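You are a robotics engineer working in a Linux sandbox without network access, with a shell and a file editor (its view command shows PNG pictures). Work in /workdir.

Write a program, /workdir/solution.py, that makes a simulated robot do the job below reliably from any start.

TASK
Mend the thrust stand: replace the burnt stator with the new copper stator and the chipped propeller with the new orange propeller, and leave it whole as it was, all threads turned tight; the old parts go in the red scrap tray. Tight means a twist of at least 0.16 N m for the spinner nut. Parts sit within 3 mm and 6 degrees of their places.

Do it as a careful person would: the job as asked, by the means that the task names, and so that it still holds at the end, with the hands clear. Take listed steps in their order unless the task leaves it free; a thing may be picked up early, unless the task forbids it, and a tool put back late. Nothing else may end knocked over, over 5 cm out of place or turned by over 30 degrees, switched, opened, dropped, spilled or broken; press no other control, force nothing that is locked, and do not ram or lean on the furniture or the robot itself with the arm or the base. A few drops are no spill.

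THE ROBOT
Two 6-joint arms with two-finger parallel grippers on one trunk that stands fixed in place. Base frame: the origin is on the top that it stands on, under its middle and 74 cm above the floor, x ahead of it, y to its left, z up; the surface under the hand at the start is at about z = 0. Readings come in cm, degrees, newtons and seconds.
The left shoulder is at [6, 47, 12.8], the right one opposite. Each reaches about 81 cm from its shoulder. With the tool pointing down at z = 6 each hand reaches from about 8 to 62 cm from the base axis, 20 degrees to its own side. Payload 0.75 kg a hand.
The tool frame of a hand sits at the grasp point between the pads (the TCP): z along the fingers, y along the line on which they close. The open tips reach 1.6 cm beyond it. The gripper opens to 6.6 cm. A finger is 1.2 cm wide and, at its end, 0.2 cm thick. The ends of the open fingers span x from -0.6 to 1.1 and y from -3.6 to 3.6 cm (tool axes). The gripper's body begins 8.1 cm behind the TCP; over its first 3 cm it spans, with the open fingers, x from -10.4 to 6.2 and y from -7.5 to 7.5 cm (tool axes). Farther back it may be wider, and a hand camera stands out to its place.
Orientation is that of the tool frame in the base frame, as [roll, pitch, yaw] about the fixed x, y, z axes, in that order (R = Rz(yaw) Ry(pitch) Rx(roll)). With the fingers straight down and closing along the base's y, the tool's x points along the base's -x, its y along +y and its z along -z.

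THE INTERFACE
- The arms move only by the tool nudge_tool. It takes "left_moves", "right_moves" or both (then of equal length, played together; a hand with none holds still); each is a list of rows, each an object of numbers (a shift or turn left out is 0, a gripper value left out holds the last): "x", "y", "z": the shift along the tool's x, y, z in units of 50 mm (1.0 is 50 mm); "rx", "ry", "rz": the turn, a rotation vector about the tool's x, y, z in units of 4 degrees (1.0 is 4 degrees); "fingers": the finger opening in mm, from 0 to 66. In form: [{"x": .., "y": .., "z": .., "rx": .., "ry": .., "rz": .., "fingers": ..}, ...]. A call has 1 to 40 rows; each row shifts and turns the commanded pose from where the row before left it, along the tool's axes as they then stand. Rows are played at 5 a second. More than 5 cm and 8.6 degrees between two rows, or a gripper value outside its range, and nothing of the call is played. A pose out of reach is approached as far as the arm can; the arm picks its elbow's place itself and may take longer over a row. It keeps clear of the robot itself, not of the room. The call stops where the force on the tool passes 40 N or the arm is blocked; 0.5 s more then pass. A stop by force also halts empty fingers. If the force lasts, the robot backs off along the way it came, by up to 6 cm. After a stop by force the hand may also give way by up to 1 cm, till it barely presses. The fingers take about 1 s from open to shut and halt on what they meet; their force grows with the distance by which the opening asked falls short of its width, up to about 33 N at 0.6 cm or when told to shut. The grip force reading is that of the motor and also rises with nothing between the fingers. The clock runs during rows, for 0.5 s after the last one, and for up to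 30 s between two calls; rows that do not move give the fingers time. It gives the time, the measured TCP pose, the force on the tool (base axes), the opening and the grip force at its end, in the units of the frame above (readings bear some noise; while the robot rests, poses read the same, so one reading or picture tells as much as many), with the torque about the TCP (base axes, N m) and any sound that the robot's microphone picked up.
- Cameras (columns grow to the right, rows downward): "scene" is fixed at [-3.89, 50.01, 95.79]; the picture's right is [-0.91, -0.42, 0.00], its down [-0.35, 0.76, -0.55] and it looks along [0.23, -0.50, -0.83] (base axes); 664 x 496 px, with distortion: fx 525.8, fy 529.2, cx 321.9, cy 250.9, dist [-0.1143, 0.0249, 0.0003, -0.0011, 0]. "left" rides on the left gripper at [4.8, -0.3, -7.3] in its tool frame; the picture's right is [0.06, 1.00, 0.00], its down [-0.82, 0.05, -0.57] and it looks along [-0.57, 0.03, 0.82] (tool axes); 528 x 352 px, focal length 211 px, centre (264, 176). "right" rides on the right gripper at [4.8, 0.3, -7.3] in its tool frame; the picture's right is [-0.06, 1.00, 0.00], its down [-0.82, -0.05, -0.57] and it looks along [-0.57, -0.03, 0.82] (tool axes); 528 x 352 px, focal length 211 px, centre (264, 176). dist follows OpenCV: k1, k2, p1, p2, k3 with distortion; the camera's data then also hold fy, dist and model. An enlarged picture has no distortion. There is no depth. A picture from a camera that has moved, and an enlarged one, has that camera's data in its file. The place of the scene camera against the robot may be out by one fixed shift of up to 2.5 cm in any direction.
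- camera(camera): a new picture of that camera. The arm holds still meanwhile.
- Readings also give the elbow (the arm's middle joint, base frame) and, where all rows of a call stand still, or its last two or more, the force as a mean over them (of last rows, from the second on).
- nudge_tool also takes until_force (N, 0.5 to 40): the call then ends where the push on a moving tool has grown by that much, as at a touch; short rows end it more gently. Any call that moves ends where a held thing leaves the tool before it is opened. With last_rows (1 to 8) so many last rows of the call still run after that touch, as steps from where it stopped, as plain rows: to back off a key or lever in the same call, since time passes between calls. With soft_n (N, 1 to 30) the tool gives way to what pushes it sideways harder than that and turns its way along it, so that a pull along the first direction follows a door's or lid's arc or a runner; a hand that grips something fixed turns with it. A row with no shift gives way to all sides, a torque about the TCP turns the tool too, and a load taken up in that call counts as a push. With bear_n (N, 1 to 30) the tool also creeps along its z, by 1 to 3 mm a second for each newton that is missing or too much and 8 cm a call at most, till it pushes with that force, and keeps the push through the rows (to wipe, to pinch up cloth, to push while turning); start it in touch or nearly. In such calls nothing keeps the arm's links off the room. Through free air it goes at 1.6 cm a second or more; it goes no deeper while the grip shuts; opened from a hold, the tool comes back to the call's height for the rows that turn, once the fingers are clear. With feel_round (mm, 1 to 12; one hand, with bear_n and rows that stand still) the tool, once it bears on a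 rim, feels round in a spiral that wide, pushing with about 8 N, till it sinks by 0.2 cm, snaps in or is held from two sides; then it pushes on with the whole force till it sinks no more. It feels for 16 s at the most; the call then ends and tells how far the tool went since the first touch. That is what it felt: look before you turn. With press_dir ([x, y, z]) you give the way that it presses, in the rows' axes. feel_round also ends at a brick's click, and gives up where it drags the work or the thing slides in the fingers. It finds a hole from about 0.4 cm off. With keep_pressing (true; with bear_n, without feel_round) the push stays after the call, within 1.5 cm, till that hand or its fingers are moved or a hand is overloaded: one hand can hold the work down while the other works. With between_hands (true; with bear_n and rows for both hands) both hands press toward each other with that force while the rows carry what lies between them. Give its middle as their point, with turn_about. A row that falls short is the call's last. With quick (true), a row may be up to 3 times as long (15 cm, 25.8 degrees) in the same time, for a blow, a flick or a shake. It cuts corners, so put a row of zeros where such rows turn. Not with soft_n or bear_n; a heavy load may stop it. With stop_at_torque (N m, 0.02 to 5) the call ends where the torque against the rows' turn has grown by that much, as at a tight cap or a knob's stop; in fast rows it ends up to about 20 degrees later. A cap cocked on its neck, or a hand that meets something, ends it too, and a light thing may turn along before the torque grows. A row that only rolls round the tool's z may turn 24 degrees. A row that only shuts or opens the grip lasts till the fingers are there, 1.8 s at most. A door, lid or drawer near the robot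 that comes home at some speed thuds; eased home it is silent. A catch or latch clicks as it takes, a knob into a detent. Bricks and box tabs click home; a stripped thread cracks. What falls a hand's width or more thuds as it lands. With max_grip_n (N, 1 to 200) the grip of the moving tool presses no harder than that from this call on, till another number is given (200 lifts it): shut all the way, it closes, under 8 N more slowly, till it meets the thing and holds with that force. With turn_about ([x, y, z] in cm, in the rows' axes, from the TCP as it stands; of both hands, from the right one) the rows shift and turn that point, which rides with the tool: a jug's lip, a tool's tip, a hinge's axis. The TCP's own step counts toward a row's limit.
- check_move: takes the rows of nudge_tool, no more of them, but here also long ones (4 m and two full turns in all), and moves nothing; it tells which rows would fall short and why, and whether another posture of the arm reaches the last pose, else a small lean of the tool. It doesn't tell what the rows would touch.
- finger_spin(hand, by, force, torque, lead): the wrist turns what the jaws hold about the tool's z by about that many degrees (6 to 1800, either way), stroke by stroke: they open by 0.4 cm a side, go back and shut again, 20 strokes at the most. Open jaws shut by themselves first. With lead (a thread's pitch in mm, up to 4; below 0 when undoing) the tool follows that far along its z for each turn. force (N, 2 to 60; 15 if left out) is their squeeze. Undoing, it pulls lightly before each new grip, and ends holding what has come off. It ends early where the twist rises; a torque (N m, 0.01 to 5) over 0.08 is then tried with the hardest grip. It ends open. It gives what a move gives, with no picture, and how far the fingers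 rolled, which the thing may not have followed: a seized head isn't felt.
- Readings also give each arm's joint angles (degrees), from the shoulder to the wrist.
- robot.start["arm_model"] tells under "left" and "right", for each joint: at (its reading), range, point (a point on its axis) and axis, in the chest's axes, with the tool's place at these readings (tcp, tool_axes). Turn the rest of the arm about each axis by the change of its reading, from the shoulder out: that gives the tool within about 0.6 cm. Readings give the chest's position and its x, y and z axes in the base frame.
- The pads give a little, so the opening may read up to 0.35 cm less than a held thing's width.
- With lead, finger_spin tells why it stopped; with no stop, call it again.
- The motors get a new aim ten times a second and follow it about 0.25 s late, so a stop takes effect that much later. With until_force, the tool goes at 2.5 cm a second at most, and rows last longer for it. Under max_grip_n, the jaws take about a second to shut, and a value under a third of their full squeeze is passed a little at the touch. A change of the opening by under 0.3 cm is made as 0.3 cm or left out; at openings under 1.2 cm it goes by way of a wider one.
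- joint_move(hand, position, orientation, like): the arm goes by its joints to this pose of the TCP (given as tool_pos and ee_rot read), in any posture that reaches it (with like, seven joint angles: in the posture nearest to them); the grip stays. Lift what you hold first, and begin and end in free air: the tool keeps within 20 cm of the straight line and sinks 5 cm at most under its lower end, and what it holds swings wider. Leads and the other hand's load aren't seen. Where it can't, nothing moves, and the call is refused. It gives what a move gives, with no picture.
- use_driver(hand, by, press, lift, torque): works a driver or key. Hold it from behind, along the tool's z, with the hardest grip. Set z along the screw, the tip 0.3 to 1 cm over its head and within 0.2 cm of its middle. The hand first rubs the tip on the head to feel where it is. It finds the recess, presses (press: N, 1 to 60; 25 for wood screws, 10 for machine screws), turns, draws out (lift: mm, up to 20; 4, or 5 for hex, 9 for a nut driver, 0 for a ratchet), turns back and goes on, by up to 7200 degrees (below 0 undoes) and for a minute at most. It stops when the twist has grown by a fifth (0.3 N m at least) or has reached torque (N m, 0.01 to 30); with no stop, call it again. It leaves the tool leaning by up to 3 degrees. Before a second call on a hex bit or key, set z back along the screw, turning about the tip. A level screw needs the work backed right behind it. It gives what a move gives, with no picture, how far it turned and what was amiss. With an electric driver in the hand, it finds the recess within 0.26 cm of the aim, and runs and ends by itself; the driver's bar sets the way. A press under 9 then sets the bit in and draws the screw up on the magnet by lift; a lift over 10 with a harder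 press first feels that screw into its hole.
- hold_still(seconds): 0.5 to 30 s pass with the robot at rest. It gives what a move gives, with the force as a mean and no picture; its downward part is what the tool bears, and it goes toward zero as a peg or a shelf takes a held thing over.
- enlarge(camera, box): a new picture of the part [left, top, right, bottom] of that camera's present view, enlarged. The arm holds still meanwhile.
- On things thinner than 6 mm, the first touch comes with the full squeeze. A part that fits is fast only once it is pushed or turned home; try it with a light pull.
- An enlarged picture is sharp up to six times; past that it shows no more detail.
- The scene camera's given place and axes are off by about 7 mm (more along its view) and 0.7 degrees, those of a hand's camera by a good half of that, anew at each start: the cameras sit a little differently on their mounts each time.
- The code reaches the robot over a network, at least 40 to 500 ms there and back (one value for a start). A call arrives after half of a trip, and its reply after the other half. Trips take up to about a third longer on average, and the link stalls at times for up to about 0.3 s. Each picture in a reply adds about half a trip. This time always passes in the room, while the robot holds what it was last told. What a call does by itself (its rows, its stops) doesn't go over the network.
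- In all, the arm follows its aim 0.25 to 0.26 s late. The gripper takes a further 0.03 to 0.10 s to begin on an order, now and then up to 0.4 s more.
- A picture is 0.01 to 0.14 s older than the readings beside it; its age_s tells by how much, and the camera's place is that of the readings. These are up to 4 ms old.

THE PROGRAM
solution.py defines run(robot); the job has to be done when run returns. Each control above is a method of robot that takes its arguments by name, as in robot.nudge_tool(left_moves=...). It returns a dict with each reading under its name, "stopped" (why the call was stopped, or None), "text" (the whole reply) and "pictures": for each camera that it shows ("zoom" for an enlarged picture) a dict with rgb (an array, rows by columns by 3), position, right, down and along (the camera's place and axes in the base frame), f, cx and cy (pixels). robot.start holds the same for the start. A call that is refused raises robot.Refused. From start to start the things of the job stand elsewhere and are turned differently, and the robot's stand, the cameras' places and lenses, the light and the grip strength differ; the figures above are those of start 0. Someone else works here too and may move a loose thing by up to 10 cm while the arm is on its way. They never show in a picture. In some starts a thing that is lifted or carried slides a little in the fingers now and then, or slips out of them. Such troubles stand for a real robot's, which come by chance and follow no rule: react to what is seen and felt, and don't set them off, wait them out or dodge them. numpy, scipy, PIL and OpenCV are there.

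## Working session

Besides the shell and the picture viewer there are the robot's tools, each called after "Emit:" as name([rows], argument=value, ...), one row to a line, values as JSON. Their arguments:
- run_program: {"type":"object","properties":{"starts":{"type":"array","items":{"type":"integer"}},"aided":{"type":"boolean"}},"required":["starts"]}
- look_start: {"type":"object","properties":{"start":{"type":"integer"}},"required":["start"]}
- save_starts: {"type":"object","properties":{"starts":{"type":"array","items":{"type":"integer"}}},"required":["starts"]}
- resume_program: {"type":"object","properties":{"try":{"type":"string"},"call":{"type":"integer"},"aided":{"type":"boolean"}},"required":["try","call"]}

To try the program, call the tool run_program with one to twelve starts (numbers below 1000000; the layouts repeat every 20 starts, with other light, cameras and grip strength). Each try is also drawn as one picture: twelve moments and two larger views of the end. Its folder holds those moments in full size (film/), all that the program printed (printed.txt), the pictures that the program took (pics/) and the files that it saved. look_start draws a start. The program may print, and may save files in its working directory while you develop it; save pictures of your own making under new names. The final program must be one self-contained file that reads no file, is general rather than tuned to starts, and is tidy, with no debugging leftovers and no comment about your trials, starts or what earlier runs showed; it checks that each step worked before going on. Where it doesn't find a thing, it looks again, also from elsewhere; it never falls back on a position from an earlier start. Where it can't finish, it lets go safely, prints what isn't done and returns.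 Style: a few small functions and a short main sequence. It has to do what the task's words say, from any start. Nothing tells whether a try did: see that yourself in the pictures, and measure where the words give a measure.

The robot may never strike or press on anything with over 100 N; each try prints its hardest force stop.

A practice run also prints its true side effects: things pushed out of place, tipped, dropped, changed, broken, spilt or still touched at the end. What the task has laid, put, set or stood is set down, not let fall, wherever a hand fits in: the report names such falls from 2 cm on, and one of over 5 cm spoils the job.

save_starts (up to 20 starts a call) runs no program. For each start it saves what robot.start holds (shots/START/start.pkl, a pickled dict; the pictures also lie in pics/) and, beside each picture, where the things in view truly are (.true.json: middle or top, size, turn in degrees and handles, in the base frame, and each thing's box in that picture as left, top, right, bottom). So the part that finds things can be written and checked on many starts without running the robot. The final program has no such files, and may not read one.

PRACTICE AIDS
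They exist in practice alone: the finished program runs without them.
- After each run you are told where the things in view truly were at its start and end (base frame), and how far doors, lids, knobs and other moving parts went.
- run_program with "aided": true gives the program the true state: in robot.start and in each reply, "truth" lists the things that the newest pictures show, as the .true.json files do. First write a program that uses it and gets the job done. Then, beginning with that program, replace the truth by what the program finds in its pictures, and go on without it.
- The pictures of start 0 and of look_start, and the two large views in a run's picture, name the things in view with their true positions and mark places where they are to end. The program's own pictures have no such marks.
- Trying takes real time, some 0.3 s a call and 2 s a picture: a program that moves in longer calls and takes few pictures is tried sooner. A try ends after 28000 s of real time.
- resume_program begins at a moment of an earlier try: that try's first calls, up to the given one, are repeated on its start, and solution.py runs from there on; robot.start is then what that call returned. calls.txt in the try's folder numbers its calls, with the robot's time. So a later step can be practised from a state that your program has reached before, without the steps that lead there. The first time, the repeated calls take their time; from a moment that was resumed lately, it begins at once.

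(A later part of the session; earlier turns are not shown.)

```bash
cd /workdir && cat src/a_base.py src/b_arm.py
```

```text
"""Mends the thrust stand: takes its stack apart, swaps stator and propeller, and builds it up again.

Lengths are in cm and angles in degrees. A pose is a 4 x 4 matrix; that of a part lies in the middle of its foot.
"""
from collections import Counter
from contextlib import suppress
from dataclasses import dataclass, replace
from functools import cached_property
from itertools import islice, product
from typing import Callable

import cv2
import numpy as np
from numpy.linalg import inv, norm
from scipy.optimize import least_squares, minimize
from scipy.spatial.distance import cdist


class Failed(Exception):
    """A step cannot be done."""


class Lost(Failed):
    """A part is not where it should be."""


class Stuck(Failed):
    """A hand does not get to where it should go."""


# ---------------------------------------------------------------- geometry

def frame(shift=(0, 0, 0), turn=(0, 0, 0)):
    T = np.eye(4)
    T[:3, :3], T[:3, 3] = cv2.Rodrigues(np.radians(np.array(turn, float)))[0], shift
    return T


def turned(yaw):
    return frame(turn=(0, 0, yaw))


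def raised(T, dz):
    return frame((0, 0, dz)) @ T


def turn_of(T):
    return np.degrees(cv2.Rodrigues(np.ascontiguousarray(T[:3, :3]))[0].ravel())


def heading(v):
    return np.degrees(np.arctan2(v[1], v[0]))


def carry(T, points):
    return np.asarray(points, float) @ T[:3, :3].T + T[:3, 3]


def unit(v):
    return v / (norm(v, axis=-1, keepdims=True) + 1e-9)


def apart(A, B):
    """Distance between two poses as seen from above."""
    return norm(A[:2, 3] - B[:2, 3])


def upright(T):
    return T[2, 2] > 0.95


def angle_between(A, B):
    return norm(turn_of(A @ inv(B)))


def pose_of(position, *axes):
    u, _, vt = np.linalg.svd(np.transpose(axes))
    T = frame(position)
    T[:3, :3] = u @ vt
    return T


# ---------------------------------------------------------------- colours

def ratio(rgb, a, b):
    return np.log((rgb[..., a] + 8) / (rgb[..., b] + 8))


def blue(rgb):
    return (ratio(rgb, 2, 0) > 0.45) & (ratio(rgb, 2, 1) > 0.15)


def green(rgb):
    return (ratio(rgb, 1, 0) > 0.25) & (ratio(rgb, 1, 2) > 0.02)


def red(rgb):
    return (ratio(rgb, 0, 1) > 0.55) & (ratio(rgb, 1, 2) < 0.3)


def orange(rgb):
    return (ratio(rgb, 0, 1) > 0.25) & (ratio(rgb, 1, 2) > 0.35)


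def warm(rgb):
    return (ratio(rgb, 0, 1) > 0.18) & (ratio(rgb, 0, 1) < 1)


def copper(rgb):
    return (ratio(rgb, 0, 1) > 0.27) & (ratio(rgb, 1, 2) > 0.18)


def grey(rgb):
    return (abs(ratio(rgb, 0, 1)) < 0.3) & (abs(ratio(rgb, 1, 2)) < 0.35)


def dark(rgb):
    return grey(rgb) & (rgb.max(-1) < 110)


def patches(mask, least):
    """The connected patches of a mask that have at least so many pixels."""
    _, labels, stats, _ = cv2.connectedComponentsWithStats(mask.astype(np.uint8), connectivity=4)
    return mask & (stats[labels, cv2.CC_STAT_AREA] >= least)


def bare(rgb):
    """The pixels of a picture that show the empty table: wide, even patches of the yellowest beige in it."""
    smooth = cv2.GaussianBlur(np.log(rgb + 12), (0, 0), 1.0)
    even = np.hypot(*np.gradient(smooth, axis=(0, 1))).max(-1) < 0.025
    tint, light = cv2.blur(np.dstack([ratio(rgb, 0, 1), ratio(rgb, 1, 2)]), (5, 5)), rgb.max(-1)
    beige = even & grey(rgb) & (light > 80) & (tint.sum(-1) > 0.05)
    if beige.sum() < 1000:
        return np.zeros_like(beige)
    beige &= abs(tint.sum(-1) - np.percentile(tint[beige].sum(-1), 80)) < 0.06
    alike = (norm(tint - np.median(tint[beige], axis=0), axis=-1) < 0.1) & (light > 0.5 * np.median(light[beige]))
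    return patches(even & alike, 400)


# ---------------------------------------------------------------- shapes

ALL, NEAR, FAR = (-180, 180), (-70, 70), (110, 250)  # arcs of a rim, counted from the side that faces the camera
PLATE = np.array([6.5, 10.5, 0.7])  # half width, half length and height of the stand's plate
TRAY, TRAY_FLOOR = np.array([8.5, 14.0, 3.0]), 0.4  # the same for the scrap tray, and the height of its floor
SHAFT_TOP = 14.2
SHAFT_RIMS = [(0.29, SHAFT_TOP, ALL), (0.4, 14.0, ALL)]
TUBE_TOP, THREAD_TOP, PITCH = 9.5, 14.0, 0.125


def joined(curves):
    return [np.vstack(c) for c in zip(*curves)]


def segment(a, b, n):
    a, b = np.array(a, float), np.array(b, float)
    return np.linspace(a, b, n + 2)[1:-1], np.tile(b - a, (n, 1))


def rim_outline(rims, eye):
    """Points and tangents of rims (radius, height, arc) round the z axis, for a camera at eye."""
    curves = []
    for r, z, (first, last) in rims:
        a = np.radians(heading(eye) + np.linspace(first, last, int((last - first) / 15 * (1 + r)), endpoint=False))
        curves.append((np.c_[r * np.cos(a), r * np.sin(a), z + 0 * a], np.c_[-np.sin(a), np.cos(a), 0 * a]))
    return joined(curves)


def dome_outline(eye):
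    """The far contour of the spinner nut's dome."""
    t = np.sin(np.linspace(0, 1.5, 300))
    r, z = 1.327 * (1 - t ** 1.9) ** 0.6, 1.39 + 2.01 * t
    a = np.radians(np.linspace(95, 265, 48))
    facing = np.gradient(z) * (norm(eye[:2]) * np.cos(a)[:, None] - r) - np.gradient(r) * (eye[2] - z)
    k, a = (facing > 0).argmax(1), a + np.radians(heading(eye))
    points = np.c_[r[k] * np.cos(a), r[k] * np.sin(a), z[k]]
    return points, np.gradient(points, axis=0)


def plate_outline(eye):
    corners = PLATE * [(1, 1, 1), (-1, 1, 1), (-1, -1, 1), (1, -1, 1), (1, 1, 1)]
    sides = []
    for a, b in zip(corners, corners[1:]):
        drop = [0, 0, PLATE[2] * (np.cross(b - a, eye - a)[2] < 0)]
        sides.append(segment(a - drop, b - drop, 50))
    return joined(sides)


def finger_outline(gap):
    corners = np.array([(1.09, 0.84, 0.18), (0.79, 0.18, 1.68), (0.79, 0, 1.68), (-0.19, 0, 1.65), (-1.11, 0.25, -0.85)])
    curves = []
    for s in (-1, 1):
        p = (corners + [0, gap / 2, 0]) * [1, s, 1]
        curves += [segment(*(p[i], p[i + 1])[::s], 12) for i in (0, 2, 3)]
    return joined(curves)


def bored(radius, height, bore, foot=True):
    """The rims of a chamfered disc with a hole."""
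    rims = [(radius, height - 0.06, ALL), (radius - 0.06, height, NEAR), (bore, height - 0.06, ALL), (bore + 0.06, height, FAR)]
    return rims + [(radius, 0.06, NEAR)] * foot


@dataclass(eq=False)
class Part:
    name: str
    seat: float  # height of its foot on the stand
    height: float
    width: float  # where the fingers take it
    grip: float  # height of the fingertips over its foot
    rims: list
    colour: Callable
    face: float  # a radius at which its top shows that colour
    fold: int = 0  # how often its looks repeat in a turn; 0 if it is plain
    marks: tuple = ()  # the radii at which that shows
    blade: float = 0.0  # how far it reaches along its x
    sheen: Callable = None  # the colour of its top, if light may wash that out
    hollow: float = 0.0  # how far over its foot the hole for the shaft begins
    ledges: tuple = ()  # other heights at which its foot may come to rest on the shaft
    domed: bool = False

    def outline(self, eye):
        return joined([rim_outline(self.rims, eye)] + ([dome_outline(eye)] if self.domed else []))

    @property
    def half(self):
        """Half its extent along its x and y."""
        return np.array([max(self.blade, self.width / 2), self.width / 2])

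    def spine(self, pose):
        """Points along the part as it lies at a pose."""
        return carry(pose, [(x, 0, self.height) for x in np.linspace(-self.blade, self.blade, int(self.blade) * 2 + 1)])


NUT_RIMS = [(1.395, 1.37, (-80, 80)), (1.327, 1.39, (-80, 80)), (1.39, 0.05, NEAR)]
BELL_CAP = [(2.585, 3.27, ALL), (2.585, 2.85, ALL)]
NUT = Part("spinner nut", 13.2, 3.4, 2.8, 0.45, NUT_RIMS, grey, 0.3, ledges=(THREAD_TOP,), domed=True)
WASHER = Part("red prop washer", 12.4, 0.7, 2.8, 0.2, bored(1.392, 0.7, 0.44), red, 0.9)
OLD_PROP = Part("chipped propeller", 11.3, 1.1, 2.0, 0.35, bored(0.994, 1.1, 0.44), dark, 0.75, 2, (4, 5, 6, 7, 8), 11.4, grey)
HUB = Part("knurled drive hub", 10.1, 1.2, 2.4, 0.3, bored(1.193, 1.2, 0.44), grey, 0.8)
BELL = Part("motor bell", 6.8, 3.3, 5.2, 1.6, bored(2.585, 3.3, 0.44, False), green, 1.0, 6, (1.55, 1.7, 1.85), hollow=2.9)
OLD_STATOR = Part("burnt stator", 6.6, 2.4, 4.2, 1.0, bored(1.093, 2.4, 0.745, False), dark, 1.5, 12, ledges=(TUBE_TOP,))
NEW_PROP = replace(OLD_PROP, name="new orange propeller", colour=orange, sheen=warm)
NEW_STATOR = replace(OLD_STATOR, name="new copper stator", colour=copper, marks=(1.4, 1.55, 1.7))


# ---------------------------------------------------------------- pictures

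class View:
    """A picture of a hand camera, with the joint angles and the camera's pose at which it was taken."""

    def __init__(self, picture, q, pose):
        self.rgb, self.q, self.pose = picture["rgb"].astype(np.float32), q, pose
        self.f, self.centre = picture["f"], np.array([picture["cx"], picture["cy"]]) - 0.5

    @cached_property
    def table(self):
        return bare(self.rgb)

    def project(self, points, pose=None):
        d = carry(inv(self.pose if pose is None else pose), points)
        return self.centre + self.f * d[..., :2] / np.maximum(d[..., 2:], 1e-3)

    def sample(self, uv, image=None):
        uv, image = uv.astype(np.float32), self.rgb if image is None else image.astype(np.float32)
        return cv2.remap(image, uv[..., 0], uv[..., 1], cv2.INTER_LINEAR)

    def shows(self, mask, points):
        """Whether a mask over the picture is set at these points of the room (rows by columns by 3)."""
        return self.sample(self.project(points), mask) > 0.5

    def edges(self, points, tangents, reach, test, pose):
        """The strongest edges that pass a colour test across an outline: its points, their pixels and the normals."""
        uv = self.project(points, pose)
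        t = unit(self.project(points + 0.01 * tangents, pose) - uv)
        normal = np.stack([-t[:, 1], t[:, 0]], 1)
        s = np.arange(-reach - 3, reach + 3.01, 0.5)
        across = uv[:, None] + normal[:, None] * s[:, None]
        line, within = self.sample(across), self.sample(across, np.ones(self.rgb.shape[:2])) > 0.99
        inner, outer = line[:, :-12], line[:, 12:]
        slope = ((line[:, 7:-5] - line[:, 5:-7]) * unit(outer - inner)).sum(-1)
        score = slope * (test(inner, outer) & within[:, :-12] & within[:, 12:])
        i, k = np.arange(len(uv)), np.clip(score.argmax(1), 1, score.shape[1] - 2)
        a, b, c = slope[i, k - 1], slope[i, k], slope[i, k + 1]
        ok = (score[i, k] > 8) & (b >= a) & (b >= c)
        found = uv + normal * (s[k + 6] + 0.25 * (a - c) / np.minimum(a - 2 * b + c, -1e-6))[:, None]
        return points[ok], found[ok], normal[ok]

    def misfit(self, edges, pose):
        points, found, normal = edges
        return ((self.project(points, pose) - found) * normal).sum(1)

    def fit_camera(self, pose, outline, test, spread):
        """The camera's pose that lays an outline on the picture's edges, and those edges (None if too few fit)."""
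        x = np.zeros(6)
        moved = lambda x: pose @ frame(x[:3], x[3:])
        for reach in (40, 25, 12, 6, 3, 2):
            edges = self.edges(*outline(moved(x)[:3, 3]), reach, test, moved(x))
            x = least_squares(lambda x: np.r_[self.misfit(edges, moved(x)), 0.5 * x / spread], x, loss="cauchy", f_scale=reach / 4).x
        fits = len(edges[0]) >= 45 and np.median(abs(self.misfit(edges, moved(x)))) < 0.5
        return moved(x), edges if fits else None

    def edge_field(self, sigma):
        """The edges' directions as doubled angles, each weighted by how much it stands out from its surroundings."""
        gy, gx = np.gradient(cv2.GaussianBlur(self.rgb, (0, 0), sigma) * sigma, axis=(0, 1))
        xx, yy, xy = (gx * gx).sum(-1), (gy * gy).sum(-1), (gx * gy).sum(-1)
        around = xx + yy + 2 * cv2.GaussianBlur(xx + yy, (0, 0), 2 * sigma + 2) + 6
        return (1.6 * np.dstack([xx - yy, 2 * xy]) / around[..., None]).astype(np.float32)

    def agreement(self, field, curve, pose, shifts=np.zeros((1, 3))):
        """How well an outline at a pose follows the picture's edges, for each shift of it."""
        points = carry(pose, curve[0])
        t = unit(self.project(carry(pose, curve[0] + 0.01 * unit(curve[1]))) - self.project(points))
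        expected = np.c_[t[:, 1] ** 2 - t[:, 0] ** 2, -2 * t[:, 0] * t[:, 1]]
        return (self.sample(self.project(points + shifts[:, None]), field) * expected).sum(-1).mean(1)

    def locate(self, outline, pose, span, depth=0.7, tilt=0.0):
        """The pose near a guess at which an outline fits best, and a score; tilt is how far it may well lean."""
        pixels = self.f / norm(pose[:3, 3] - self.pose[:3, 3])
        for step in (max(0.08, span / 20), 0.025):
            curve = outline(carry(inv(pose), self.pose[:3, 3]))
            middle = frame(curve[0].mean(0))
            axes = np.array([pose[:3, 0], pose[:3, 1], 3 * unit((pose @ middle)[:3, 3] - self.pose[:3, 3])])
            field, across = self.edge_field(max(0.7, 0.45 * step * pixels)), np.arange(-span, span + 0.01, step)
            shifts = np.array(list(product(across, across, np.arange(-depth / 3, depth / 3 + 0.01, step)))) @ axes
            pose = frame(shifts[self.agreement(field, curve, pose, shifts).argmax()]) @ pose
            span, depth = 2 * step, min(depth, 0.45)
        moved = lambda x: frame(0.02 * x[:3] @ axes) @ pose @ middle @ frame(turn=(*x[3:] * tilt, 0)) @ inv(middle)
        cost = lambda x: 0.002 * x[3:] @ x[3:] - self.agreement(field, curve, moved(x))[0]
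        best = minimize(cost, np.zeros(5), method="Nelder-Mead", options=dict(initial_simplex=np.eye(6, 5, -1), xatol=0.05))
        return moved(best.x), -best.fun

    def hull_misfit(self, pixels, points):
        """By how many cm the convex outline of points of the room misses that of some pixels, all round."""
        ways = np.array([np.cos(np.radians(np.arange(0, 360, 10))), np.sin(np.radians(np.arange(0, 360, 10)))])
        return ((self.project(points) @ ways).max(0) - (pixels @ ways).max(0)) * norm(points[0] - self.pose[:3, 3]) / self.f

    def circles(self, colour, pose, radii, z):
        """Where circles round a pose show a colour: the share of the radii, for each degree."""
        a = np.radians(np.arange(360))
        points = np.array([np.c_[r * np.cos(a), r * np.sin(a), z + 0 * a] for r in radii])
        return self.shows(colour(self.rgb), carry(pose, points)).mean(0)

    def twist(self, part, pose):
        """By how much a part is turned against a pose, as far as its looks tell."""
        angles = np.radians(np.arange(360))
        share = self.circles(part.colour, pose, part.marks, part.height - (0.55 if part.blade else 0.05))
        share *= np.cos(angles) ** 2 if part.blade else 1  # the fingers stand beside the blades
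        return np.angle(share @ np.exp(1j * part.fold * angles), deg=True) / part.fold

    def recognise(self, part, pose, span, depth, tilt, least):
        """The pose of a part near a guess, or None unless its shape scores this at least and its colour bears it out."""
< truncated lines 352-385 >
...ts poses are true ones, as far as calibrate has found the errors of the readings."""

    def __init__(self, robot, side):
        self.robot, self.side, self.sign = robot, side, 1 if side == "left" else -1
        model, chest, used = robot.start["arm_model"][side], np.array(robot.start["chest position"]), [0, 1, 3, 4, 5, 6]
        self.zero, self.points = np.array(model["at"])[used], np.array(model["point"])[used] + chest
        self.axes, self.shoulder = unit(np.array(model["axis"])[used]), self.points[1]
        self.home = pose_of(model["tcp"] + chest, *model["tool_axes"])
        self.bias, self.bias_equations = np.zeros(3), [np.c_[0.3 * np.eye(3), np.zeros(3)]]
        self.read(robot.start)
        self.aim, self.way = self.q, np.zeros(6)
        self.mount = self.lens = inv(self.forward(self.q)[0]) @ stated_pose(robot.start["pictures"][side])
        self.error, self.plate_views = np.zeros(15), []
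        self.fingers_seen = 0.0  # the share of the fingers' outline that bears out the lens's pose on the hand
        self.elbow_room = 3.5  # how far the elbow may swing out sideways past the shoulder
        self.tall = np.empty((0, 2))  # points of the table on which tall things stand
        self.part = self.held = None  # the part in the fingers and its pose in the tool frame

    # kinematics

    def forward(self, q):
        """The tool's pose as it is read at these joint angles, and its Jacobian."""
        T, axes, points = np.eye(4), [], []
        for axis, point, angle in zip(self.axes, self.points, q - self.zero):
            axes.append(T[:3, :3] @ axis)
            points.append(carry(T, point))
            joint = frame(turn=axis * angle)
            joint[:3, 3] = point - joint[:3, :3] @ point
            T = T @ joint
        T = T @ self.home
        return T, np.vstack([np.radians(np.cross(axes, T[:3, 3] - points)).T, np.transpose(axes)])

    def inverse(self, T, q):
        for _ in range(25):
            now, J = self.forward(q)
            miss = np.r_[T[:3, 3] - now[:3, 3], turn_of(T @ inv(now))]
            if abs(miss).max() < 1e-3:
                return (q + 180) % 360 - 180
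            step = np.linalg.solve(J.T @ J + 1e-5 * np.eye(6), J.T @ miss)
            q = q + step / max(1, abs(step[:5]).max() / 20)
        return None

    def swing(self, T):
        """Maps the fixed shift between the readings of the tool and of its camera to its effect at a pose."""
        return np.eye(3) - T[:3, :3] @ self.home[:3, :3].T

    def read(self, reply):
        roll, pitch, yaw = reply[self.side + "_ee_rot"]
        T = frame(reply[self.side + "_tool_pos"], (0, 0, yaw)) @ frame(turn=(0, pitch, 0)) @ frame(turn=(roll, 0, 0))
        joints = np.delete(reply[self.side + "_joint angles"], 2)
        q = self.inverse(frame(self.swing(T) @ self.bias) @ T, joints)
        self.q, self.gap, self.reply = joints if q is None else q, reply[self.side + "_finger_gap"], reply

    def camera_at(self, q, error=None):
        """The camera's true pose; the error holds offsets of the joints, of the arm's foot and of the camera's mount."""
        e = self.error if error is None else error
        return frame(e[6:9]) @ self.forward(q + e[:6])[0] @ self.lens @ frame(e[9:12], e[12:])

    def pose(self, q=None):
        return self.camera_at(self.q if q is None else q) @ inv(self.lens)

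    def load(self):
        """The pose of the part in the fingers."""
        return self.pose() @ self.held

    def joints_for(self, T, near=None):
        e = self.error
        if near is None:
            out = heading(T[:3, 3] - self.shoulder)
            near = np.array([-self.sign * out, 15, 80, 0, 85, self.sign * (heading(-T[:3, 0]) - out)])
        q = self.inverse(frame(-e[6:9]) @ T @ self.lens @ inv(self.lens @ frame(e[9:12], e[12:])), near)
        return None if q is None else q - e[:6]

    def reach(self, T, swinging=False):
        """The joint angles for a pose, or None if it is out of reach; if swinging, the elbow needs room all round."""
        q = self.joints_for(T) if norm(carry(T, (0, 0, -20)) - self.shoulder) < 63 else None
        if q is None or (q < LOW).any() or (q > HIGH).any():
            return None
        behind = UPPER_ARM * np.sin(np.radians(UPRIGHT - q[1]))
        return q if behind * (1 if swinging else max(0, np.sin(np.radians(q[0])))) < self.elbow_room else None

    def gate(self, T, within=np.inf, height=CRUISE):
        """A pose lifted to the height for travelling, and drawn in or pushed out as far as the reach demands."""
        tips = carry(T, TIP)
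        back, up = (self.shoulder - tips) * [1, 1, 0], [0, 0, max(0, height - tips[2])]
        wanted = max(0, norm(back) - within)
        gates = (frame(d * unit(back) + up) @ T for d in sorted(range(-24, 45), key=lambda d: abs(d - wanted)))
        return next((gate for gate in gates if self.reach(gate, swinging=True) is not None), frame(up) @ T)

    def path_to(self, T, step):
        """Joint angles along the way to a pose, which curves round the shoulder."""
        start, end = self.pose(), self.joints_for(T)
        if end is None:
            raise Stuck("the %s hand cannot reach its goal" % self.side)
        n = int(max(norm(T[:3, 3] - start[:3, 3]) / step, abs(end - self.q).max() / 5, norm(turn_of(T @ inv(start))) / 5)) + 1
        a, b = (complex(*(P[:3, 3] - self.shoulder)[:2]) for P in (start, T))
        path = []
        for s in np.arange(1, n + 1) / n:
            q, out = self.q + s * (end - self.q), a * (b / a) ** s
            between = self.pose(q)
            between[:3, 3] = *(self.shoulder[:2] + [out.real, out.imag]), start[2, 3] + s * (T[2, 3] - start[2, 3])
            exact = self.joints_for(between, q)
            path.append(q if exact is None else np.clip(exact, LOW - 4, HIGH + 3))
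        return path

    # motion

    def nudge(self, rows, **options):
        """Plays rows and tells whether they ran to their end."""
        for first in range(0, len(rows), 40):
            self.read(self.robot.nudge_tool(**{self.side + "_moves": rows[first:first + 40]}, **options))
            halted = self.reply["stopped"] or "out of reach" in self.reply["text"]
            if halted:
                self.aim, self.way = self.q, np.zeros(6)
                break
        if self.part and self.gap < self.part.width - 0.6:
            part, self.part = self.part, None
            raise Lost("the %s has slipped from the fingers" % part.name)
        return not halted

    def follow(self, path, free=True):
        """Leads each joint along a path by its play. Through free air, what it falls short is made up next time."""
        rows, last = [], self.q
        for q in path:
            moved = abs(q - last) > 0.02 + PLAY / 4
            self.way, last = np.where(moved, np.sign(q - last), self.way), np.where(moved, q, last)
            aim = q + PLAY * self.way
            rows += rows_for(inv(self.forward(self.aim)[0]) @ self.forward(aim)[0])
            self.aim = aim
        done = self.nudge(rows)
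        if done and free:
            self.aim = self.aim - np.clip(path[-1] - self.q, -1, 1)
        return done

    def move(self, T, step=2.0, free=True):
        return self.follow(self.path_to(T, step), free)

    def dip(self, dz, free=True):
        """Moves the tool a little up or down by the shoulder alone, while friction holds the other joints in line."""
        turn, n = np.eye(6)[1] * dz / self.forward(self.q)[1][2, 1], int(abs(dz) / 0.15) + 1
        self.way = np.zeros(6)
        return self.follow([self.q + turn * (i + 1) / n for i in range(n)], free)

    def settle(self, T, within=0.15, sideways=0.08):
        """Comes down on a pose, then trims the height by the shoulder and what is left sideways by the wrist."""
        if (self.pose() - T)[2, 3] > 0.8:
            self.move(raised(T, 0.5), 0.5)
        going = self.move(T, 0.1)
        for _ in range(9):
            miss = carry(T, TIP) - carry(self.pose(), TIP)
            if not going or (abs(miss[2]) < within and norm(miss[:2]) < sideways and angle_between(self.pose(), T) < 2):
                break
            if norm(miss[:2]) > max(0.4, sideways) or angle_between(self.pose(), T) > 2:
                going = self.move(T, 0.2)
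            elif abs(miss[2]) > within:
                going = self.dip(miss[2])
            else:
                turn = 0.8 * np.linalg.solve(self.forward(self.q)[1][:2, 3:5], miss[:2])
                going = self.follow([self.q + s * np.r_[0, 0, 0, turn, 0] for s in (0.5, 1)])
        if norm(carry(T, TIP) - carry(self.pose(), TIP)) > 1.2:
            raise Stuck("the %s hand does not get down to its goal" % self.side)

    def brushes(self, poses):
        """Whether the fingers or their load would come close to a tall thing at any of these poses or between them."""
        points = np.vstack([TIP, (0, -4, -6), (0, 4, -6), *(self.part.spine(self.held) if self.part else [])])
        swept = np.array([carry(T, points) for T in poses])
        swept = np.linspace(swept[:-1], swept[1:], 8).reshape(-1, 3)
        return cdist(swept[swept[:, 2] < OVER - 2, :2], self.tall).min(initial=np.inf) < 4

    def go_to(self, T):
        if norm((self.pose() - T)[:3, 3]) > 0.7 or angle_between(self.pose(), T) > 3:
            if not (self.move(T) or norm((self.pose() - T)[:3, 3]) < 2.5 or self.move(T)):
                raise Stuck("the %s hand is stopped on its way" % self.side)

    def travel(self, T):
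        """Goes up, across and down to a pose; near the trunk it draws in, and near tall things it keeps high."""
        if apart(self.pose(), T) > 1.5 or angle_between(self.pose(), T) > 10:
            start, end = self.gate(self.pose()), self.gate(T)
            far = apart(start, end) > 8 or angle_between(start, end) > 30
            by_trunk = norm(np.linspace(start[:2, 3], end[:2, 3], 21) - POLE[5, :2], axis=1).min() < 18
            self.go_to(start)
            for stop in [self.gate(start, 29), self.gate(end, 29), end] if far and by_trunk else [end]:
                if far and self.brushes([self.pose(q) for q in self.path_to(stop, 2.0)]):
                    self.go_to(self.gate(self.pose(), height=OVER))
                    self.go_to(self.gate(stop, height=OVER))
                self.go_to(stop)
        self.go_to(T)

    def park(self):
        T = self.gate(tool_at((32, 38 * self.sign, 24), 0))
        if apart(self.pose(), T) > 3:
            self.travel(T)

    def roll(self, to, pace=20, **options):
        """Turns the last joint alone, by pace degrees a row, to an angle counted clockwise from its middle."""
        angle = to + self.sign * self.aim[5]
        n = int(abs(angle) / pace) + 1
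        self.aim = np.r_[self.aim[:5], -self.sign * to]
        return self.nudge([{"rz": float(angle / n / 4)}] * n, **options)

    def fingers(self, gap):
        self.part = None
        rows = [{"fingers": float(np.clip(10 * gap, 0, 66))}, {}]
        if not self.nudge(rows):
            self.nudge(rows)

    def shut_on(self, part):
        """Shuts the fingers and checks that they have met something as wide as the part."""
        self.fingers(0)
        if not -0.5 < self.gap - part.width < 0.05:
            self.fingers(part.width + 1.6)
            raise Lost("the fingers have missed the %s" % part.name)
        self.part = part

    # sight

    def look(self, points=None, margin=0.0):
        """A view of all that the camera sees, or enlarged so as to show these points with a margin round them."""
        if points is None:
            picture = self.robot.camera(camera=self.side)["pictures"][self.side]
        else:
            whole = View(self.robot.start["pictures"][self.side], self.q, self.camera_at(self.q))
            size = np.array(whole.rgb.shape[1::-1])
            uv = np.clip(whole.project(points), 0, size)
            pad = margin * whole.f / max(3, carry(inv(whole.pose), points)[:, 2].mean())
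            half = size * np.clip(((np.ptp(uv, axis=0) / 2 + pad) / size).max(), 1 / 12, 1 / 2)
            middle = np.clip((uv.min(0) + uv.max(0)) / 2, half, size - half)
            box = np.r_[middle - half, middle + half].round().astype(int).tolist()
            picture = self.robot.enlarge(camera=self.side, box=box)["pictures"]["zoom"]
        T = stated_pose(picture) @ inv(self.mount)
        self.bias_equations.append(np.c_[self.swing(T), T[:3, 3] - self.reply[self.side + "_tool_pos"]])
        equations = np.vstack(self.bias_equations)
        self.bias = np.linalg.lstsq(equations[:, :3], equations[:, 3], rcond=None)[0]
        q = self.inverse(T, self.q)
        self.q = self.q if q is None else q
        return View(picture, self.q, self.camera_at(self.q))

    def look_at(self, part, pose, margin):
        return self.look(carry(pose, part.outline(carry(inv(pose), self.camera_at(self.q)[:3, 3]))[0]), margin)

    def find_fingers(self):
        """Learns from the fingers' outline how the camera truly sits on the hand, if they stand out better than before."""
        self.fingers(4.4)
        outline, lens = finger_outline(self.gap), self.mount
        against_light = lambda inner, outer: (inner.max(-1) < 100) & (outer.max(-1) > inner.max(-1) + 35)
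        for margin in (5, 1):
            view = self.look(carry(self.camera_at(self.q) @ inv(lens), outline[0]), margin)
            lens, edges = view.fit_camera(lens, lambda eye: outline, against_light, np.repeat([0.5, 0.15], 3))
        share = 0 if edges is None else len(edges[0]) / len(outline[0])
        if share > self.fingers_seen and norm((lens - self.mount)[:3, 3]) < 4 and angle_between(lens, self.mount) < 2.5:
            self.lens, self.fingers_seen = lens, share
        self.fingers(6.6)

    def calibrate(self, view, seen, stand, loose):
        """Fits the errors of the readings to one more view of the stand's plate, which it shows near the pose seen.

        Returns the stand's pose, which is fitted along with them if loose."""
        guess, beige = inv(seen) @ view.pose, np.percentile(ratio(view.rgb[grey(view.rgb)], 0, 2), 80)
        against_table = lambda inner, outer: (ratio(inner, 0, 2) < beige - 0.45) & (abs(ratio(outer, 0, 2) - beige) < 0.16)
        pose, edges = view.fit_camera(guess, plate_outline, against_table, np.repeat([1.0, 3.0], 3))
        if edges is None or angle_between(pose, guess) > 12:
            return stand
        self.plate_views.append((view, edges))
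        spread = np.r_[1 if loose else 2, 1, 1, 3, 3, 3, [0.5 if loose else 2] * 2, 1, [0.15] * 3, [0.3] * 3, [10 if loose else 1e-3] * 3]
        moved = lambda x: stand @ frame((*x[15:17], 0), (0, 0, x[17]))
        misfit = lambda x: np.concatenate([v.misfit(e, inv(moved(x)) @ self.camera_at(v.q, x[:15])) for v, e in self.plate_views] + [x / spread])
        x = least_squares(misfit, np.r_[self.error, 0, 0, 0], loss="soft_l1", x_scale=spread, max_nfev=25).x
        self.error = x[:15]
        return moved(x)
```

```bash
cd /workdir && sed -n 345,360p src/a_base.py; sed -n 1,36p src/b_arm.py; cat src/c_bench.py
```

```text
        angles = np.radians(np.arange(360))
        share = self.circles(part.colour, pose, part.marks, part.height - (0.55 if part.blade else 0.05))
        share *= np.cos(angles) ** 2 if part.blade else 1  # the fingers stand beside the blades
        return np.angle(share @ np.exp(1j * part.fold * angles), deg=True) / part.fold

    def recognise(self, part, pose, span, depth, tilt, least):
        """The pose of a part near a guess, or None unless its shape scores this at least and its colour bears it out."""
        pose, score = self.locate(part.outline, pose, span, depth, tilt)
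        coloured = self.circles(part.sheen or part.colour, pose, [part.face], part.height - 0.05).mean()
        return pose if score > least and coloured > 0.25 else None


# ---------------------------------------------------------------- the arms

TIP = np.array([0.25, 0.0, 1.65])  # the middle between the fingertips, in the tool frame
PLAY = np.array([0.13, 0.9, 0.4, 0.1, 0.17, 0.1])  # how far each joint trails its command
LOW, HIGH = np.array([-170, -70, 27, -120, 15, -168]), np.array([170, 66, 168, 120, 122, 168])
UPPER_ARM, UPRIGHT = 30.6, -11.3  # its length, and the shoulder's angle at which it stands straight up
CRUISE, OVER = 18.5, 31  # heights of the fingertips on their way, and where that passes tall things
POLE = np.array([(4.5 - 0.33 * z, 0, z) for z in range(9, 60, 2)])  # the middle of the robot's trunk


def tool_at(tips, yaw, lean=0.0):
    """The tool's pose with the fingertips at a point; the camera looks along yaw and the fingers lean that way."""
    return frame(tips, (0, 0, yaw)) @ frame(turn=(0, 180 - lean, 0)) @ frame(-TIP)


def rows_for(step):
    """The rows for a step of the tool: one, or as many as the limits of a row demand."""
    n = int(max(norm(step[:3, 3]) / 4.8, norm(turn_of(step)) / 8.3)) + 1
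    knots = [frame(step[:3, 3] * i / n, turn_of(step) * i / n) for i in range(n + 1)]
    steps = [inv(a) @ b for a, b in zip(knots, knots[1:])]
    return [dict(zip(("x", "y", "z", "rx", "ry", "rz"), np.r_[s[:3, 3] / 5, turn_of(s) / 4].tolist())) for s in steps]


def stated_pose(picture):
    return pose_of(picture["position"], picture["right"], picture["down"], picture["along"])


class Arm:
    """An arm with its camera. Its poses are true ones, as far as calibrate has found the errors of the readings."""

    def __init__(self, robot, side):
        self.robot, self.side, self.sign = robot, side, 1 if side == "left" else -1
        model, chest, used = robot.start["arm_model"][side], np.array(robot.start["chest position"]), [0, 1, 3, 4, 5, 6]
        self.zero, self.points = np.array(model["at"])[used], np.array(model["point"])[used] + chest


# ---------------------------------------------------------------- the bench

CELL = 0.5
GRID = np.dstack(np.meshgrid(np.arange(-30, 72, CELL), np.arange(-72, 72, CELL), indexing="ij"))
SCAN_LINES = (25, 18, 31)  # how far to its own side each hand passes over the table
LEANS = (0, 10, -10, 20, -20, 30, -30, 40)
VIEWPOINTS = [(0, 0, 28), (60, 20, 24), (120, 0, 22), (0, 30, 24), (-60, 20, 24), (-120, 0, 22), (0, -12, 22), (0, 0, 20)]


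def open_table(view):
    return patches(view.table, max(4000, view.table.sum() / 5))


def mosaic(views, z, mask=open_table):
    """The cells of the map, taken to lie at height z, that fall in a mask of any view."""
    cells = np.dstack([GRID, np.full(GRID.shape[:2], z)])
    return np.any([view.shows(mask(view), cells) for view in views], axis=0)


def morph(mask, operation, cells):
    return cv2.morphologyEx(mask.astype(np.uint8), operation, np.ones((cells, cells))) > 0


def depth_in(mask):
    return CELL * cv2.distanceTransform(mask.astype(np.uint8), cv2.DIST_L2, 5)


def covered(pose, half, cells=GRID):
    """The cells of the map under a rectangle."""
    return (abs((cells - pose[:2, 3]) @ pose[:2, :2]) < half[:2]).all(-1)


def matches(views, colour, z, half, taken=False, within=True):
    """Yields (score, pose) for discs or rectangles that hold much of a colour and have bare ground round them, best first."""
    coloured = mosaic(views, z, lambda view: colour(view.rgb) & ~morph(view.table, cv2.MORPH_DILATE, 3))
    ground = mosaic(views, z, lambda view: view.table | morph((red(view.rgb) | blue(view.rgb)) & ~colour(view.rgb), cv2.MORPH_OPEN, 5))
    votes = np.where(ground | taken, -1.0, coloured)
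    disc, cells, scores = half[0] == half[1], GRID[:81, :81] - GRID[40, 40], []
    yaws = [0] if disc else range(-90, 90, 2)
    for yaw in yaws:
        core, wide = (norm(cells, axis=-1) < h[0] if disc else covered(turned(yaw), h, cells) for h in (half + 0.1, half + 2.2))
        scores.append(cv2.filter2D(votes, -1, core / core.sum() - 0.5 * (wide ^ core) / (wide ^ core).sum()))
    best, turn = np.max(scores, axis=0) * within, np.argmax(scores, axis=0)
    while best.max() > 0.4:
        cell = np.unravel_index(best.argmax(), best.shape)
        pose = frame((*GRID[cell], 0), (0, 0, yaws[turn[cell]]))
        yield best[cell], pose
        best[covered(pose, half + 2)] = 0


def best_match(groups, colour, half):
    """The pose of the plate or the tray in the group of views that shows it best, or None."""
    found = [next(matches(views, colour, half[2], half), (0, None)) for views in groups]
    score, pose = max(found, key=lambda match: match[0])
    return pose if score > 0.6 else None


def clearance(T, gap, balls):
    """How far the hand at a pose stays from obstacles, which are given as balls (x, y, z, radius)."""
    x, y, z = carry(inv(T), balls[:, :3]).T
    up, wide = TIP[2] - z, np.clip(TIP[2] - z, 0, 9)
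    fingers = [x - 0.8 - 0.25 * wide, -0.2 - 0.37 * wide - x, abs(y) - gap / 2 - 0.2 - 0.44 * wide, -up]
    body = [x - 7, -10.4 - x, abs(y) - 7.5, 7.5 - up]
    return (norm(np.maximum([fingers, body], 0), axis=1).min(0) - balls[:, 3]).min()


class Bench:
    """What is known of the table and of the things on it, and the arm that is at work."""

    def __init__(self, robot):
        self.arms = [Arm(robot, "left"), Arm(robot, "right")]
        self.arm = self.stand = self.tray = None
        self.blocked = self.tall = None  # the cells of the map under things, and those under or behind tall ones
        self.places = {}
        self.tried = Counter()  # how often each grasp has been chosen in the present step
        self.seen = {}  # the stand's pose as each arm has last seen it from close by

    def use(self, arm):
        for other in self.arms:
            if other is not arm:
                other.park()
        self.arm = arm
        return arm

    def nearest(self, pose):
        return min(self.arms, key=lambda arm: norm(arm.shoulder - pose[:3, 3]))

    def seat(self, part):
        return self.stand @ frame((0, 0, part.seat), (0, 0, 90 if part.blade else 0))

    def on_shaft(self, pose):
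        return apart(pose, self.stand) < 1.0 and pose[2, 3] > 6 and upright(pose)

    def as_seen(self, pose):
        """A pose on the stand, shifted by what the arm at work has seen of the shaft."""
        return self.seen[self.arm] @ inv(self.stand) @ pose

    # the first look round

    def scan(self, arm, side):
        """Views of an arm's half of the table, from high up."""
        views = []
        for x, lean in ((41, 0), (30, 0), (19, 0), (8, 0), (-3, 0), (-3, -20)):
            arm.travel(arm.gate(tool_at((x, side * arm.sign, 30), 0, lean)))
            if arm.fingers_seen < 0.93 and not arm.plate_views:
                arm.find_fingers()
            views.append(arm.look())
        arm.park()
        return views

    def calibrate(self, arm, loose):
        """Looks at the stand's plate from all round, to learn the arm's errors; begins anew if too few views fit."""
        stand, corners = self.stand, PLATE * list(product((-1, 1), repeat=3))
        for aside, enough in ((0, 6), (25, 6), (-25, 5)):
            self.stand, arm.error, arm.plate_views = stand, np.zeros(15), []
            for turn, lean, distance in VIEWPOINTS:
                yaw = heading(stand[:3, 3] - arm.shoulder) + aside + turn
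                with suppress(Stuck):
                    arm.travel(arm.gate(tool_at(self.stand[:3, 3], yaw, lean) @ frame((0, 0, -distance))))
                view = arm.look(carry(self.stand, corners), 1.5 if arm.plate_views else 6)
                seen = None if arm.plate_views else best_match([[view]], blue, PLATE)
                self.stand = arm.calibrate(view, self.stand if seen is None else seen, self.stand, loose)
            if len(arm.plate_views) >= enough:
                return
        raise Failed("the %s hand does not see the stand well enough" % arm.side)

    def explore(self):
        """Finds the stand, the tray and the new parts, and maps what else is in the way."""
        for side in SCAN_LINES:
            scans = {arm: self.scan(arm, side) for arm in self.arms}
            self.stand, self.tray = best_match(scans.values(), blue, PLATE), best_match(scans.values(), red, TRAY)
            if self.stand is not None and self.tray is not None:
                break
        else:
            raise Failed("the stand or the tray is not to be seen")
        first, views = self.nearest(self.stand), sum(scans.values(), [])
        for arm in sorted(self.arms, key=lambda arm: arm is not first):
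            self.calibrate(self.use(arm), arm is first)
            self.seen[arm] = self.stand
            for view in scans[arm]:
                view.pose = arm.camera_at(view.q)
        self.find_tray(views)
        self.draw_map(views)
        self.places = {part: self.seat(part) for part in (NUT, WASHER, OLD_PROP, HUB, BELL, OLD_STATOR)}
        for part in (NEW_PROP, NEW_STATOR):
            self.find(part, views)
            self.blocked &= ~covered(self.places[part], part.half + 1.5)

    def find_tray(self, views):
        tray = best_match([views], red, TRAY)
        self.tray = self.tray if tray is None else tray

    def low(self):
        return covered(self.stand, PLATE + 2) | covered(self.tray, TRAY + 2)

    def draw_map(self, views):
        """Notes where the table is not free. All that is wide counts as tall, but for the plate and the tray."""
        self.blocked = morph(~mosaic(views, 0), cv2.MORPH_OPEN, 3)
        self.tall = depth_in((depth_in(self.blocked) < 5) | self.low()) < 6.5
        for arm in self.arms:
            edge = np.percentile(arm.sign * GRID[~self.blocked][:, 1], 99.5)
            arm.elbow_room = max(arm.elbow_room, edge - abs(arm.shoulder[1]) - 7)
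            arm.tall = GRID[::2, ::2][self.tall[::2, ::2]]

    # looking for a part

    def taken(self, but):
        """The cells of the map under all parts but one."""
        return np.any([covered(pose, part.half + 0.5) for part, pose in self.places.items() if part is not but], axis=0)

    def sightings(self, part, views, near=None):
        """Poses at which the views show something like a part that is no other thing, likeliest first."""
        taken = self.taken(part) | (covered(self.tray, TRAY + 0.5) & (part.colour is red))
        found = islice(matches(views, part.colour, part.height / 2, part.half, taken, depth_in(self.tall) < 3), 12)
        far = lambda pose: near is not None and apart(pose, near) > 12
        return [pose for _, pose in sorted(found, key=lambda match: 0.3 * far(match[1]) - match[0])]

    def inspect(self, part, pose, span, depth=0.7, tilt=0.0, least=0.35):
        """Where a close look finds a part near a pose, or None."""
        view = self.arm.look_at(part, pose, span + 0.5)
        pose = view.recognise(part, pose, span, depth, tilt if upright(pose) else 4.0, least)
        if pose is not None and upright(pose) and part.marks and not (part.blade and self.arm.part):
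            view = self.arm.look(part.spine(pose), 2) if part.blade else view
            pose = pose @ turned(view.twist(part, pose))
        return pose

    def overlook(self, part, pose):
        """Takes the camera over a part, with its blades across the picture; near the arm's foot, it leans back."""
        arm, out = self.arm, heading(pose[:3, 3] - self.arm.shoulder)
        yaw = out + ((heading(pose[:3, 0]) - out) % 180 - 90 if part.blade else 0)
        gates = [arm.gate(tool_at((*pose[:2, 3], CRUISE), yaw, lean)) for lean in (0, -10, -20, -30)]
        gate = min(gates, key=lambda gate: max(2, carry(inv(gate), pose[:3, 3])[0]))
        high = arm.gate(gate, height=OVER)
        arm.travel(high if arm.brushes([high, gate]) else gate)

    def confirm(self, part, guess):
        """Looks from above whether a part is near a guess or has just left it, and if so notes its place."""
        arm = self.use(self.nearest(guess))
        arm.fingers(6.6)
        for _ in range(2):
            self.overlook(part, guess)
            pose = self.inspect(part, guess, 1.6)
            if pose is not None:
                self.places[part] = pose
                return True
            last, guess = guess, next(iter(self.sightings(part, [arm.look()], guess)), guess)
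            if not 1 < apart(last, guess) < 12:
                break
        return False

    def confirm_on_shaft(self, part):
        """Looks whether a part sits on the shaft, at its seat or on a ledge, and if so notes its place."""
        for z in (part.seat, *part.ledges):
            place = raised(self.seat(part), z - part.seat)
            pose = self.inspect(part, self.as_seen(place), 0.5, 0.5, least=0.25)
            if pose is not None and (abs(pose - self.as_seen(place))[:3, 3] < [0.3, 0.3, 0.6]).all():
                self.places[part] = place @ turned(heading(pose[:3, 0]) - heading(place[:3, 0]))
                return True
        return False

    def confirm_hanging(self):
        """Looks whether the bell hangs askew on the shaft's tip, by the outline of its cap, and if so notes its place."""
        middle = raised(self.as_seen(self.stand), SHAFT_TOP - 2)
        view = self.arm.look([middle[:3, 3]], 5)
        pixels, cap = np.argwhere(patches(green(view.rgb), 1000))[:, ::-1], rim_outline(BELL_CAP, np.ones(3))[0]
        if len(pixels) == 0:
            return False
        posed = lambda x: middle @ frame(x[:3], (0, 0, x[3])) @ frame(turn=(0, x[4], 0)) @ frame((0, 0, -BELL.height / 2))
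        misfit = lambda x: np.r_[20 * view.hull_misfit(pixels, carry(posed(x), cap)), 5 * x[:3]]
        bounds = [-2, -2, -1.5, -90, 20], [2, 2, 1.5, 450, 80]
        fits = [least_squares(misfit, [0, 0, 0, yaw, 50], bounds=bounds, loss="soft_l1") for yaw in range(0, 360, 60)]
        best = min(fits, key=lambda fit: fit.cost)
        if best.cost < 50:
            self.places[BELL] = posed(best.x)
        return best.cost < 50

    def find(self, part, views):
        """Finds a part in these views, or else in new ones of the whole table."""
        for side in (*SCAN_LINES, None):
            if any(self.confirm(part, guess) for guess in self.sightings(part, views, self.places.get(part))[:5]):
                return
            if side:
                views = sum((self.scan(self.use(arm), side) for arm in self.arms), [])
                self.blocked &= ~mosaic(views, 0)
        raise Failed("the %s is not to be found" % part.name)

    def find_again(self, part):
        """Finds a part that has left its place, looking first where the hand is."""
        arm, views = self.arm, []
        *tips, height = carry(arm.pose(), TIP)
        at_shaft = norm(tips - self.stand[:2, 3]) < 6
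        arm.fingers(part.width + 1.6)
        arm.move(raised(arm.pose(), max(0, (SHAFT_TOP + 2 if at_shaft else 5) - height)), 1.0)
        if at_shaft:
            self.overlook(part, self.seat(part))
            if self.confirm_on_shaft(part) or (part is BELL and self.confirm_hanging()):
                return
        self.places[part] = frame((*tips, 0))
        arm.fingers(6.6)
        for lean in (-18, 0, 18):
            arm.travel(arm.gate(tool_at((*tips, OVER - 2), heading(tips - arm.shoulder[:2]), lean)))
            views.append(arm.look())
        self.find(part, views)

    def sight_shaft(self, top=None):
        """Notes where the arm at work sees the shaft, along with the part on top of the stack; tells whether it does."""
        rims = SHAFT_RIMS + [(r, z + self.places[top][2, 3], arc) for r, z, arc in top.rims] if top else SHAFT_RIMS
        view = self.arm.look(carry(self.stand, rim_outline(rims, np.ones(3))[0]), 1.0)
        stand, score = view.locate(lambda eye: rim_outline(rims, eye), self.stand, 0.6, 0.5)
        sure = score > (0.3 if top else 0.45)
        if sure:
            self.seen[self.arm] = stand
        return sure

    # choosing places and grasps

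    def free_spot(self, part):
        """A place on the table for a part: roomy, near the stand and well within reach."""
        taken = self.blocked | covered(self.stand, PLATE + [0, 1.5, 0]) | covered(self.tray, TRAY) | self.taken(part)
        cost = np.maximum(0, 7 + part.blade - depth_in(~taken)) ** 2 + 0.1 * norm(GRID - self.stand[:2, 3], axis=-1)
        cost += np.maximum(0, 17 - norm(GRID[:, :, None] - POLE[:12, :2], axis=-1).min(-1))
        cost += 0.5 * np.maximum(0, 12 - depth_in(~self.tall))
        carrier = self.arm if self.arm.part else self.nearest(self.places[part])
        for arm, farthest in ((self.nearest(self.stand), 49), (carrier, 54)):
            distance = norm(GRID - arm.shoulder[:2], axis=-1)
            cost += abs(distance - np.clip(distance, 25, farthest))
        return frame((*GRID[np.unravel_index(cost.argmin(), cost.shape)], 0))

    def tray_spot(self, part):
        side = 1 if self.tray[:3, 0] @ (self.stand - self.tray)[:3, 3] > 0 else -1
        return self.tray @ frame(((3 if part.blade else -2.5) * side, 0, TRAY_FLOOR), (0, 0, 90))

    def still_free(self, spot):
        """Looks from above whether something has been moved onto a spot, or the tray away from under it."""
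        view = self.arm.look()
        if spot[2, 3] > 0:
            gone = mosaic([view], TRAY[2]) & covered(self.tray, TRAY - 1.5)
            if gone.any():
                self.find_tray([view])
            return not gone.any()
        clear_of_fingers = np.arange(len(view.rgb))[:, None] < len(view.rgb) / 4
        taken = mosaic([view], 0, lambda view: ~view.table & clear_of_fingers) & covered(spot, np.array([4, 4]))
        taken = morph(taken, cv2.MORPH_OPEN, 3)
        self.blocked |= taken
        return not taken.any()

    def obstacles(self, but):
        """All that a hand must keep clear of but one part, as balls (x, y, z, radius)."""
        heights = np.where(self.low(), 3, np.minimum(1 + np.where(self.tall, 8, 3) * depth_in(self.blocked), 30))
        balls = [np.dstack([GRID, heights, 0 * heights])[::2, ::2][self.blocked[::2, ::2]], np.c_[POLE, np.full(len(POLE), 2.3)]]
        for part, pose in self.places.items():
            spine = part.spine(pose) - [0, 0, part.width / 4]
            if part is not but and self.on_shaft(pose) and self.on_shaft(self.places[but]):
                spine = spine[norm(spine[:, :2] - pose[:2, 3], axis=1) > 1.5] - [0, 0, 1]
            if part is not but:
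                balls.append(np.c_[spine, np.full(len(spine), part.width / 2 + 0.2)])
        return np.vstack(balls)

    def strain(self, arm, part, pose, grasp, balls):
        """How awkward it is to have the hand on a part at a pose: joints near their ends, things or the arm's foot close by."""
        T, out = pose @ grasp, unit((pose[:3, 3] - arm.shoulder) * [1, 1, 0])
        above = frame(out * (part is not NUT) + [0, 0, SHAFT_TOP + 0.8 - pose[2, 3]] if self.on_shaft(pose) else (0, 0, part.height + 2))
        joints = [arm.reach(T), arm.reach(above @ T)]
        if any(q is None for q in joints):
            return np.inf
        cramped = max(0, 15 - np.minimum(joints - LOW, HIGH - joints).min())
        tight = max(0, 2.5 - clearance(T, part.width + 1.6, balls))
        inward = max(0, 19.5 - 4 * max(0, -T[:3, 0] @ out) ** 4 - norm((carry(T, (0, 0, -7.5)) - arm.shoulder)[:2]))
        return 0.15 * cramped + tight ** 2 + inward ** 2 + 100 * T[2, 1] ** 2 + 0.01 * norm(pose[:3, 3] - arm.shoulder)

    def best_turn(self, arm, part, goal, grasp, balls):
        """The least strain at a goal, and the goal turned for that as far as the part's looks allow."""
        step = 360 // part.fold if part.blade or (part.fold and self.on_shaft(goal)) else 30
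        goals = [goal @ turned(turn) for turn in range(0, 360, step)]
        strains = [self.strain(arm, part, pose, grasp, balls) + 0.2 * (pose is not goals[0]) for pose in goals]
        return min(strains), goals[np.argmin(strains)]

    def plan(self, part, goal, arms):
        """The best arm and grasp (in the part's frame) to take a part to a goal; None if there is none."""
        balls, least, best = self.obstacles(part), np.inf, None
        yaws = (0, 180, 30, 210, -30, 150) if part.blade else range(0, 360, 30)
        for yaw, lean, arm in product(yaws, LEANS[:1] if part.domed else LEANS, arms):
            tips = (0, 0, part.grip + 0.54 * np.sin(np.radians(abs(lean))))
            grasp = tool_at(tips, yaw, lean) @ frame((0.15 * part.domed, 0, 0))
            cost = 0.08 * abs(lean) + 0.15 * max(0, lean - 20) + 0.5 * self.tried[lean, arm, yaw] ** 2
            cost += 0.6 * part.blade * (yaw % 180 != 0) + self.strain(arm, part, self.places[part], grasp, balls)
            if cost < least:
                cost += self.best_turn(arm, part, goal, grasp, balls)[0]
            if cost < least:
                least, best, chosen = cost, (arm, grasp), (lean, arm, yaw)
        self.tried.update([chosen] if best else [])
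        return best
```

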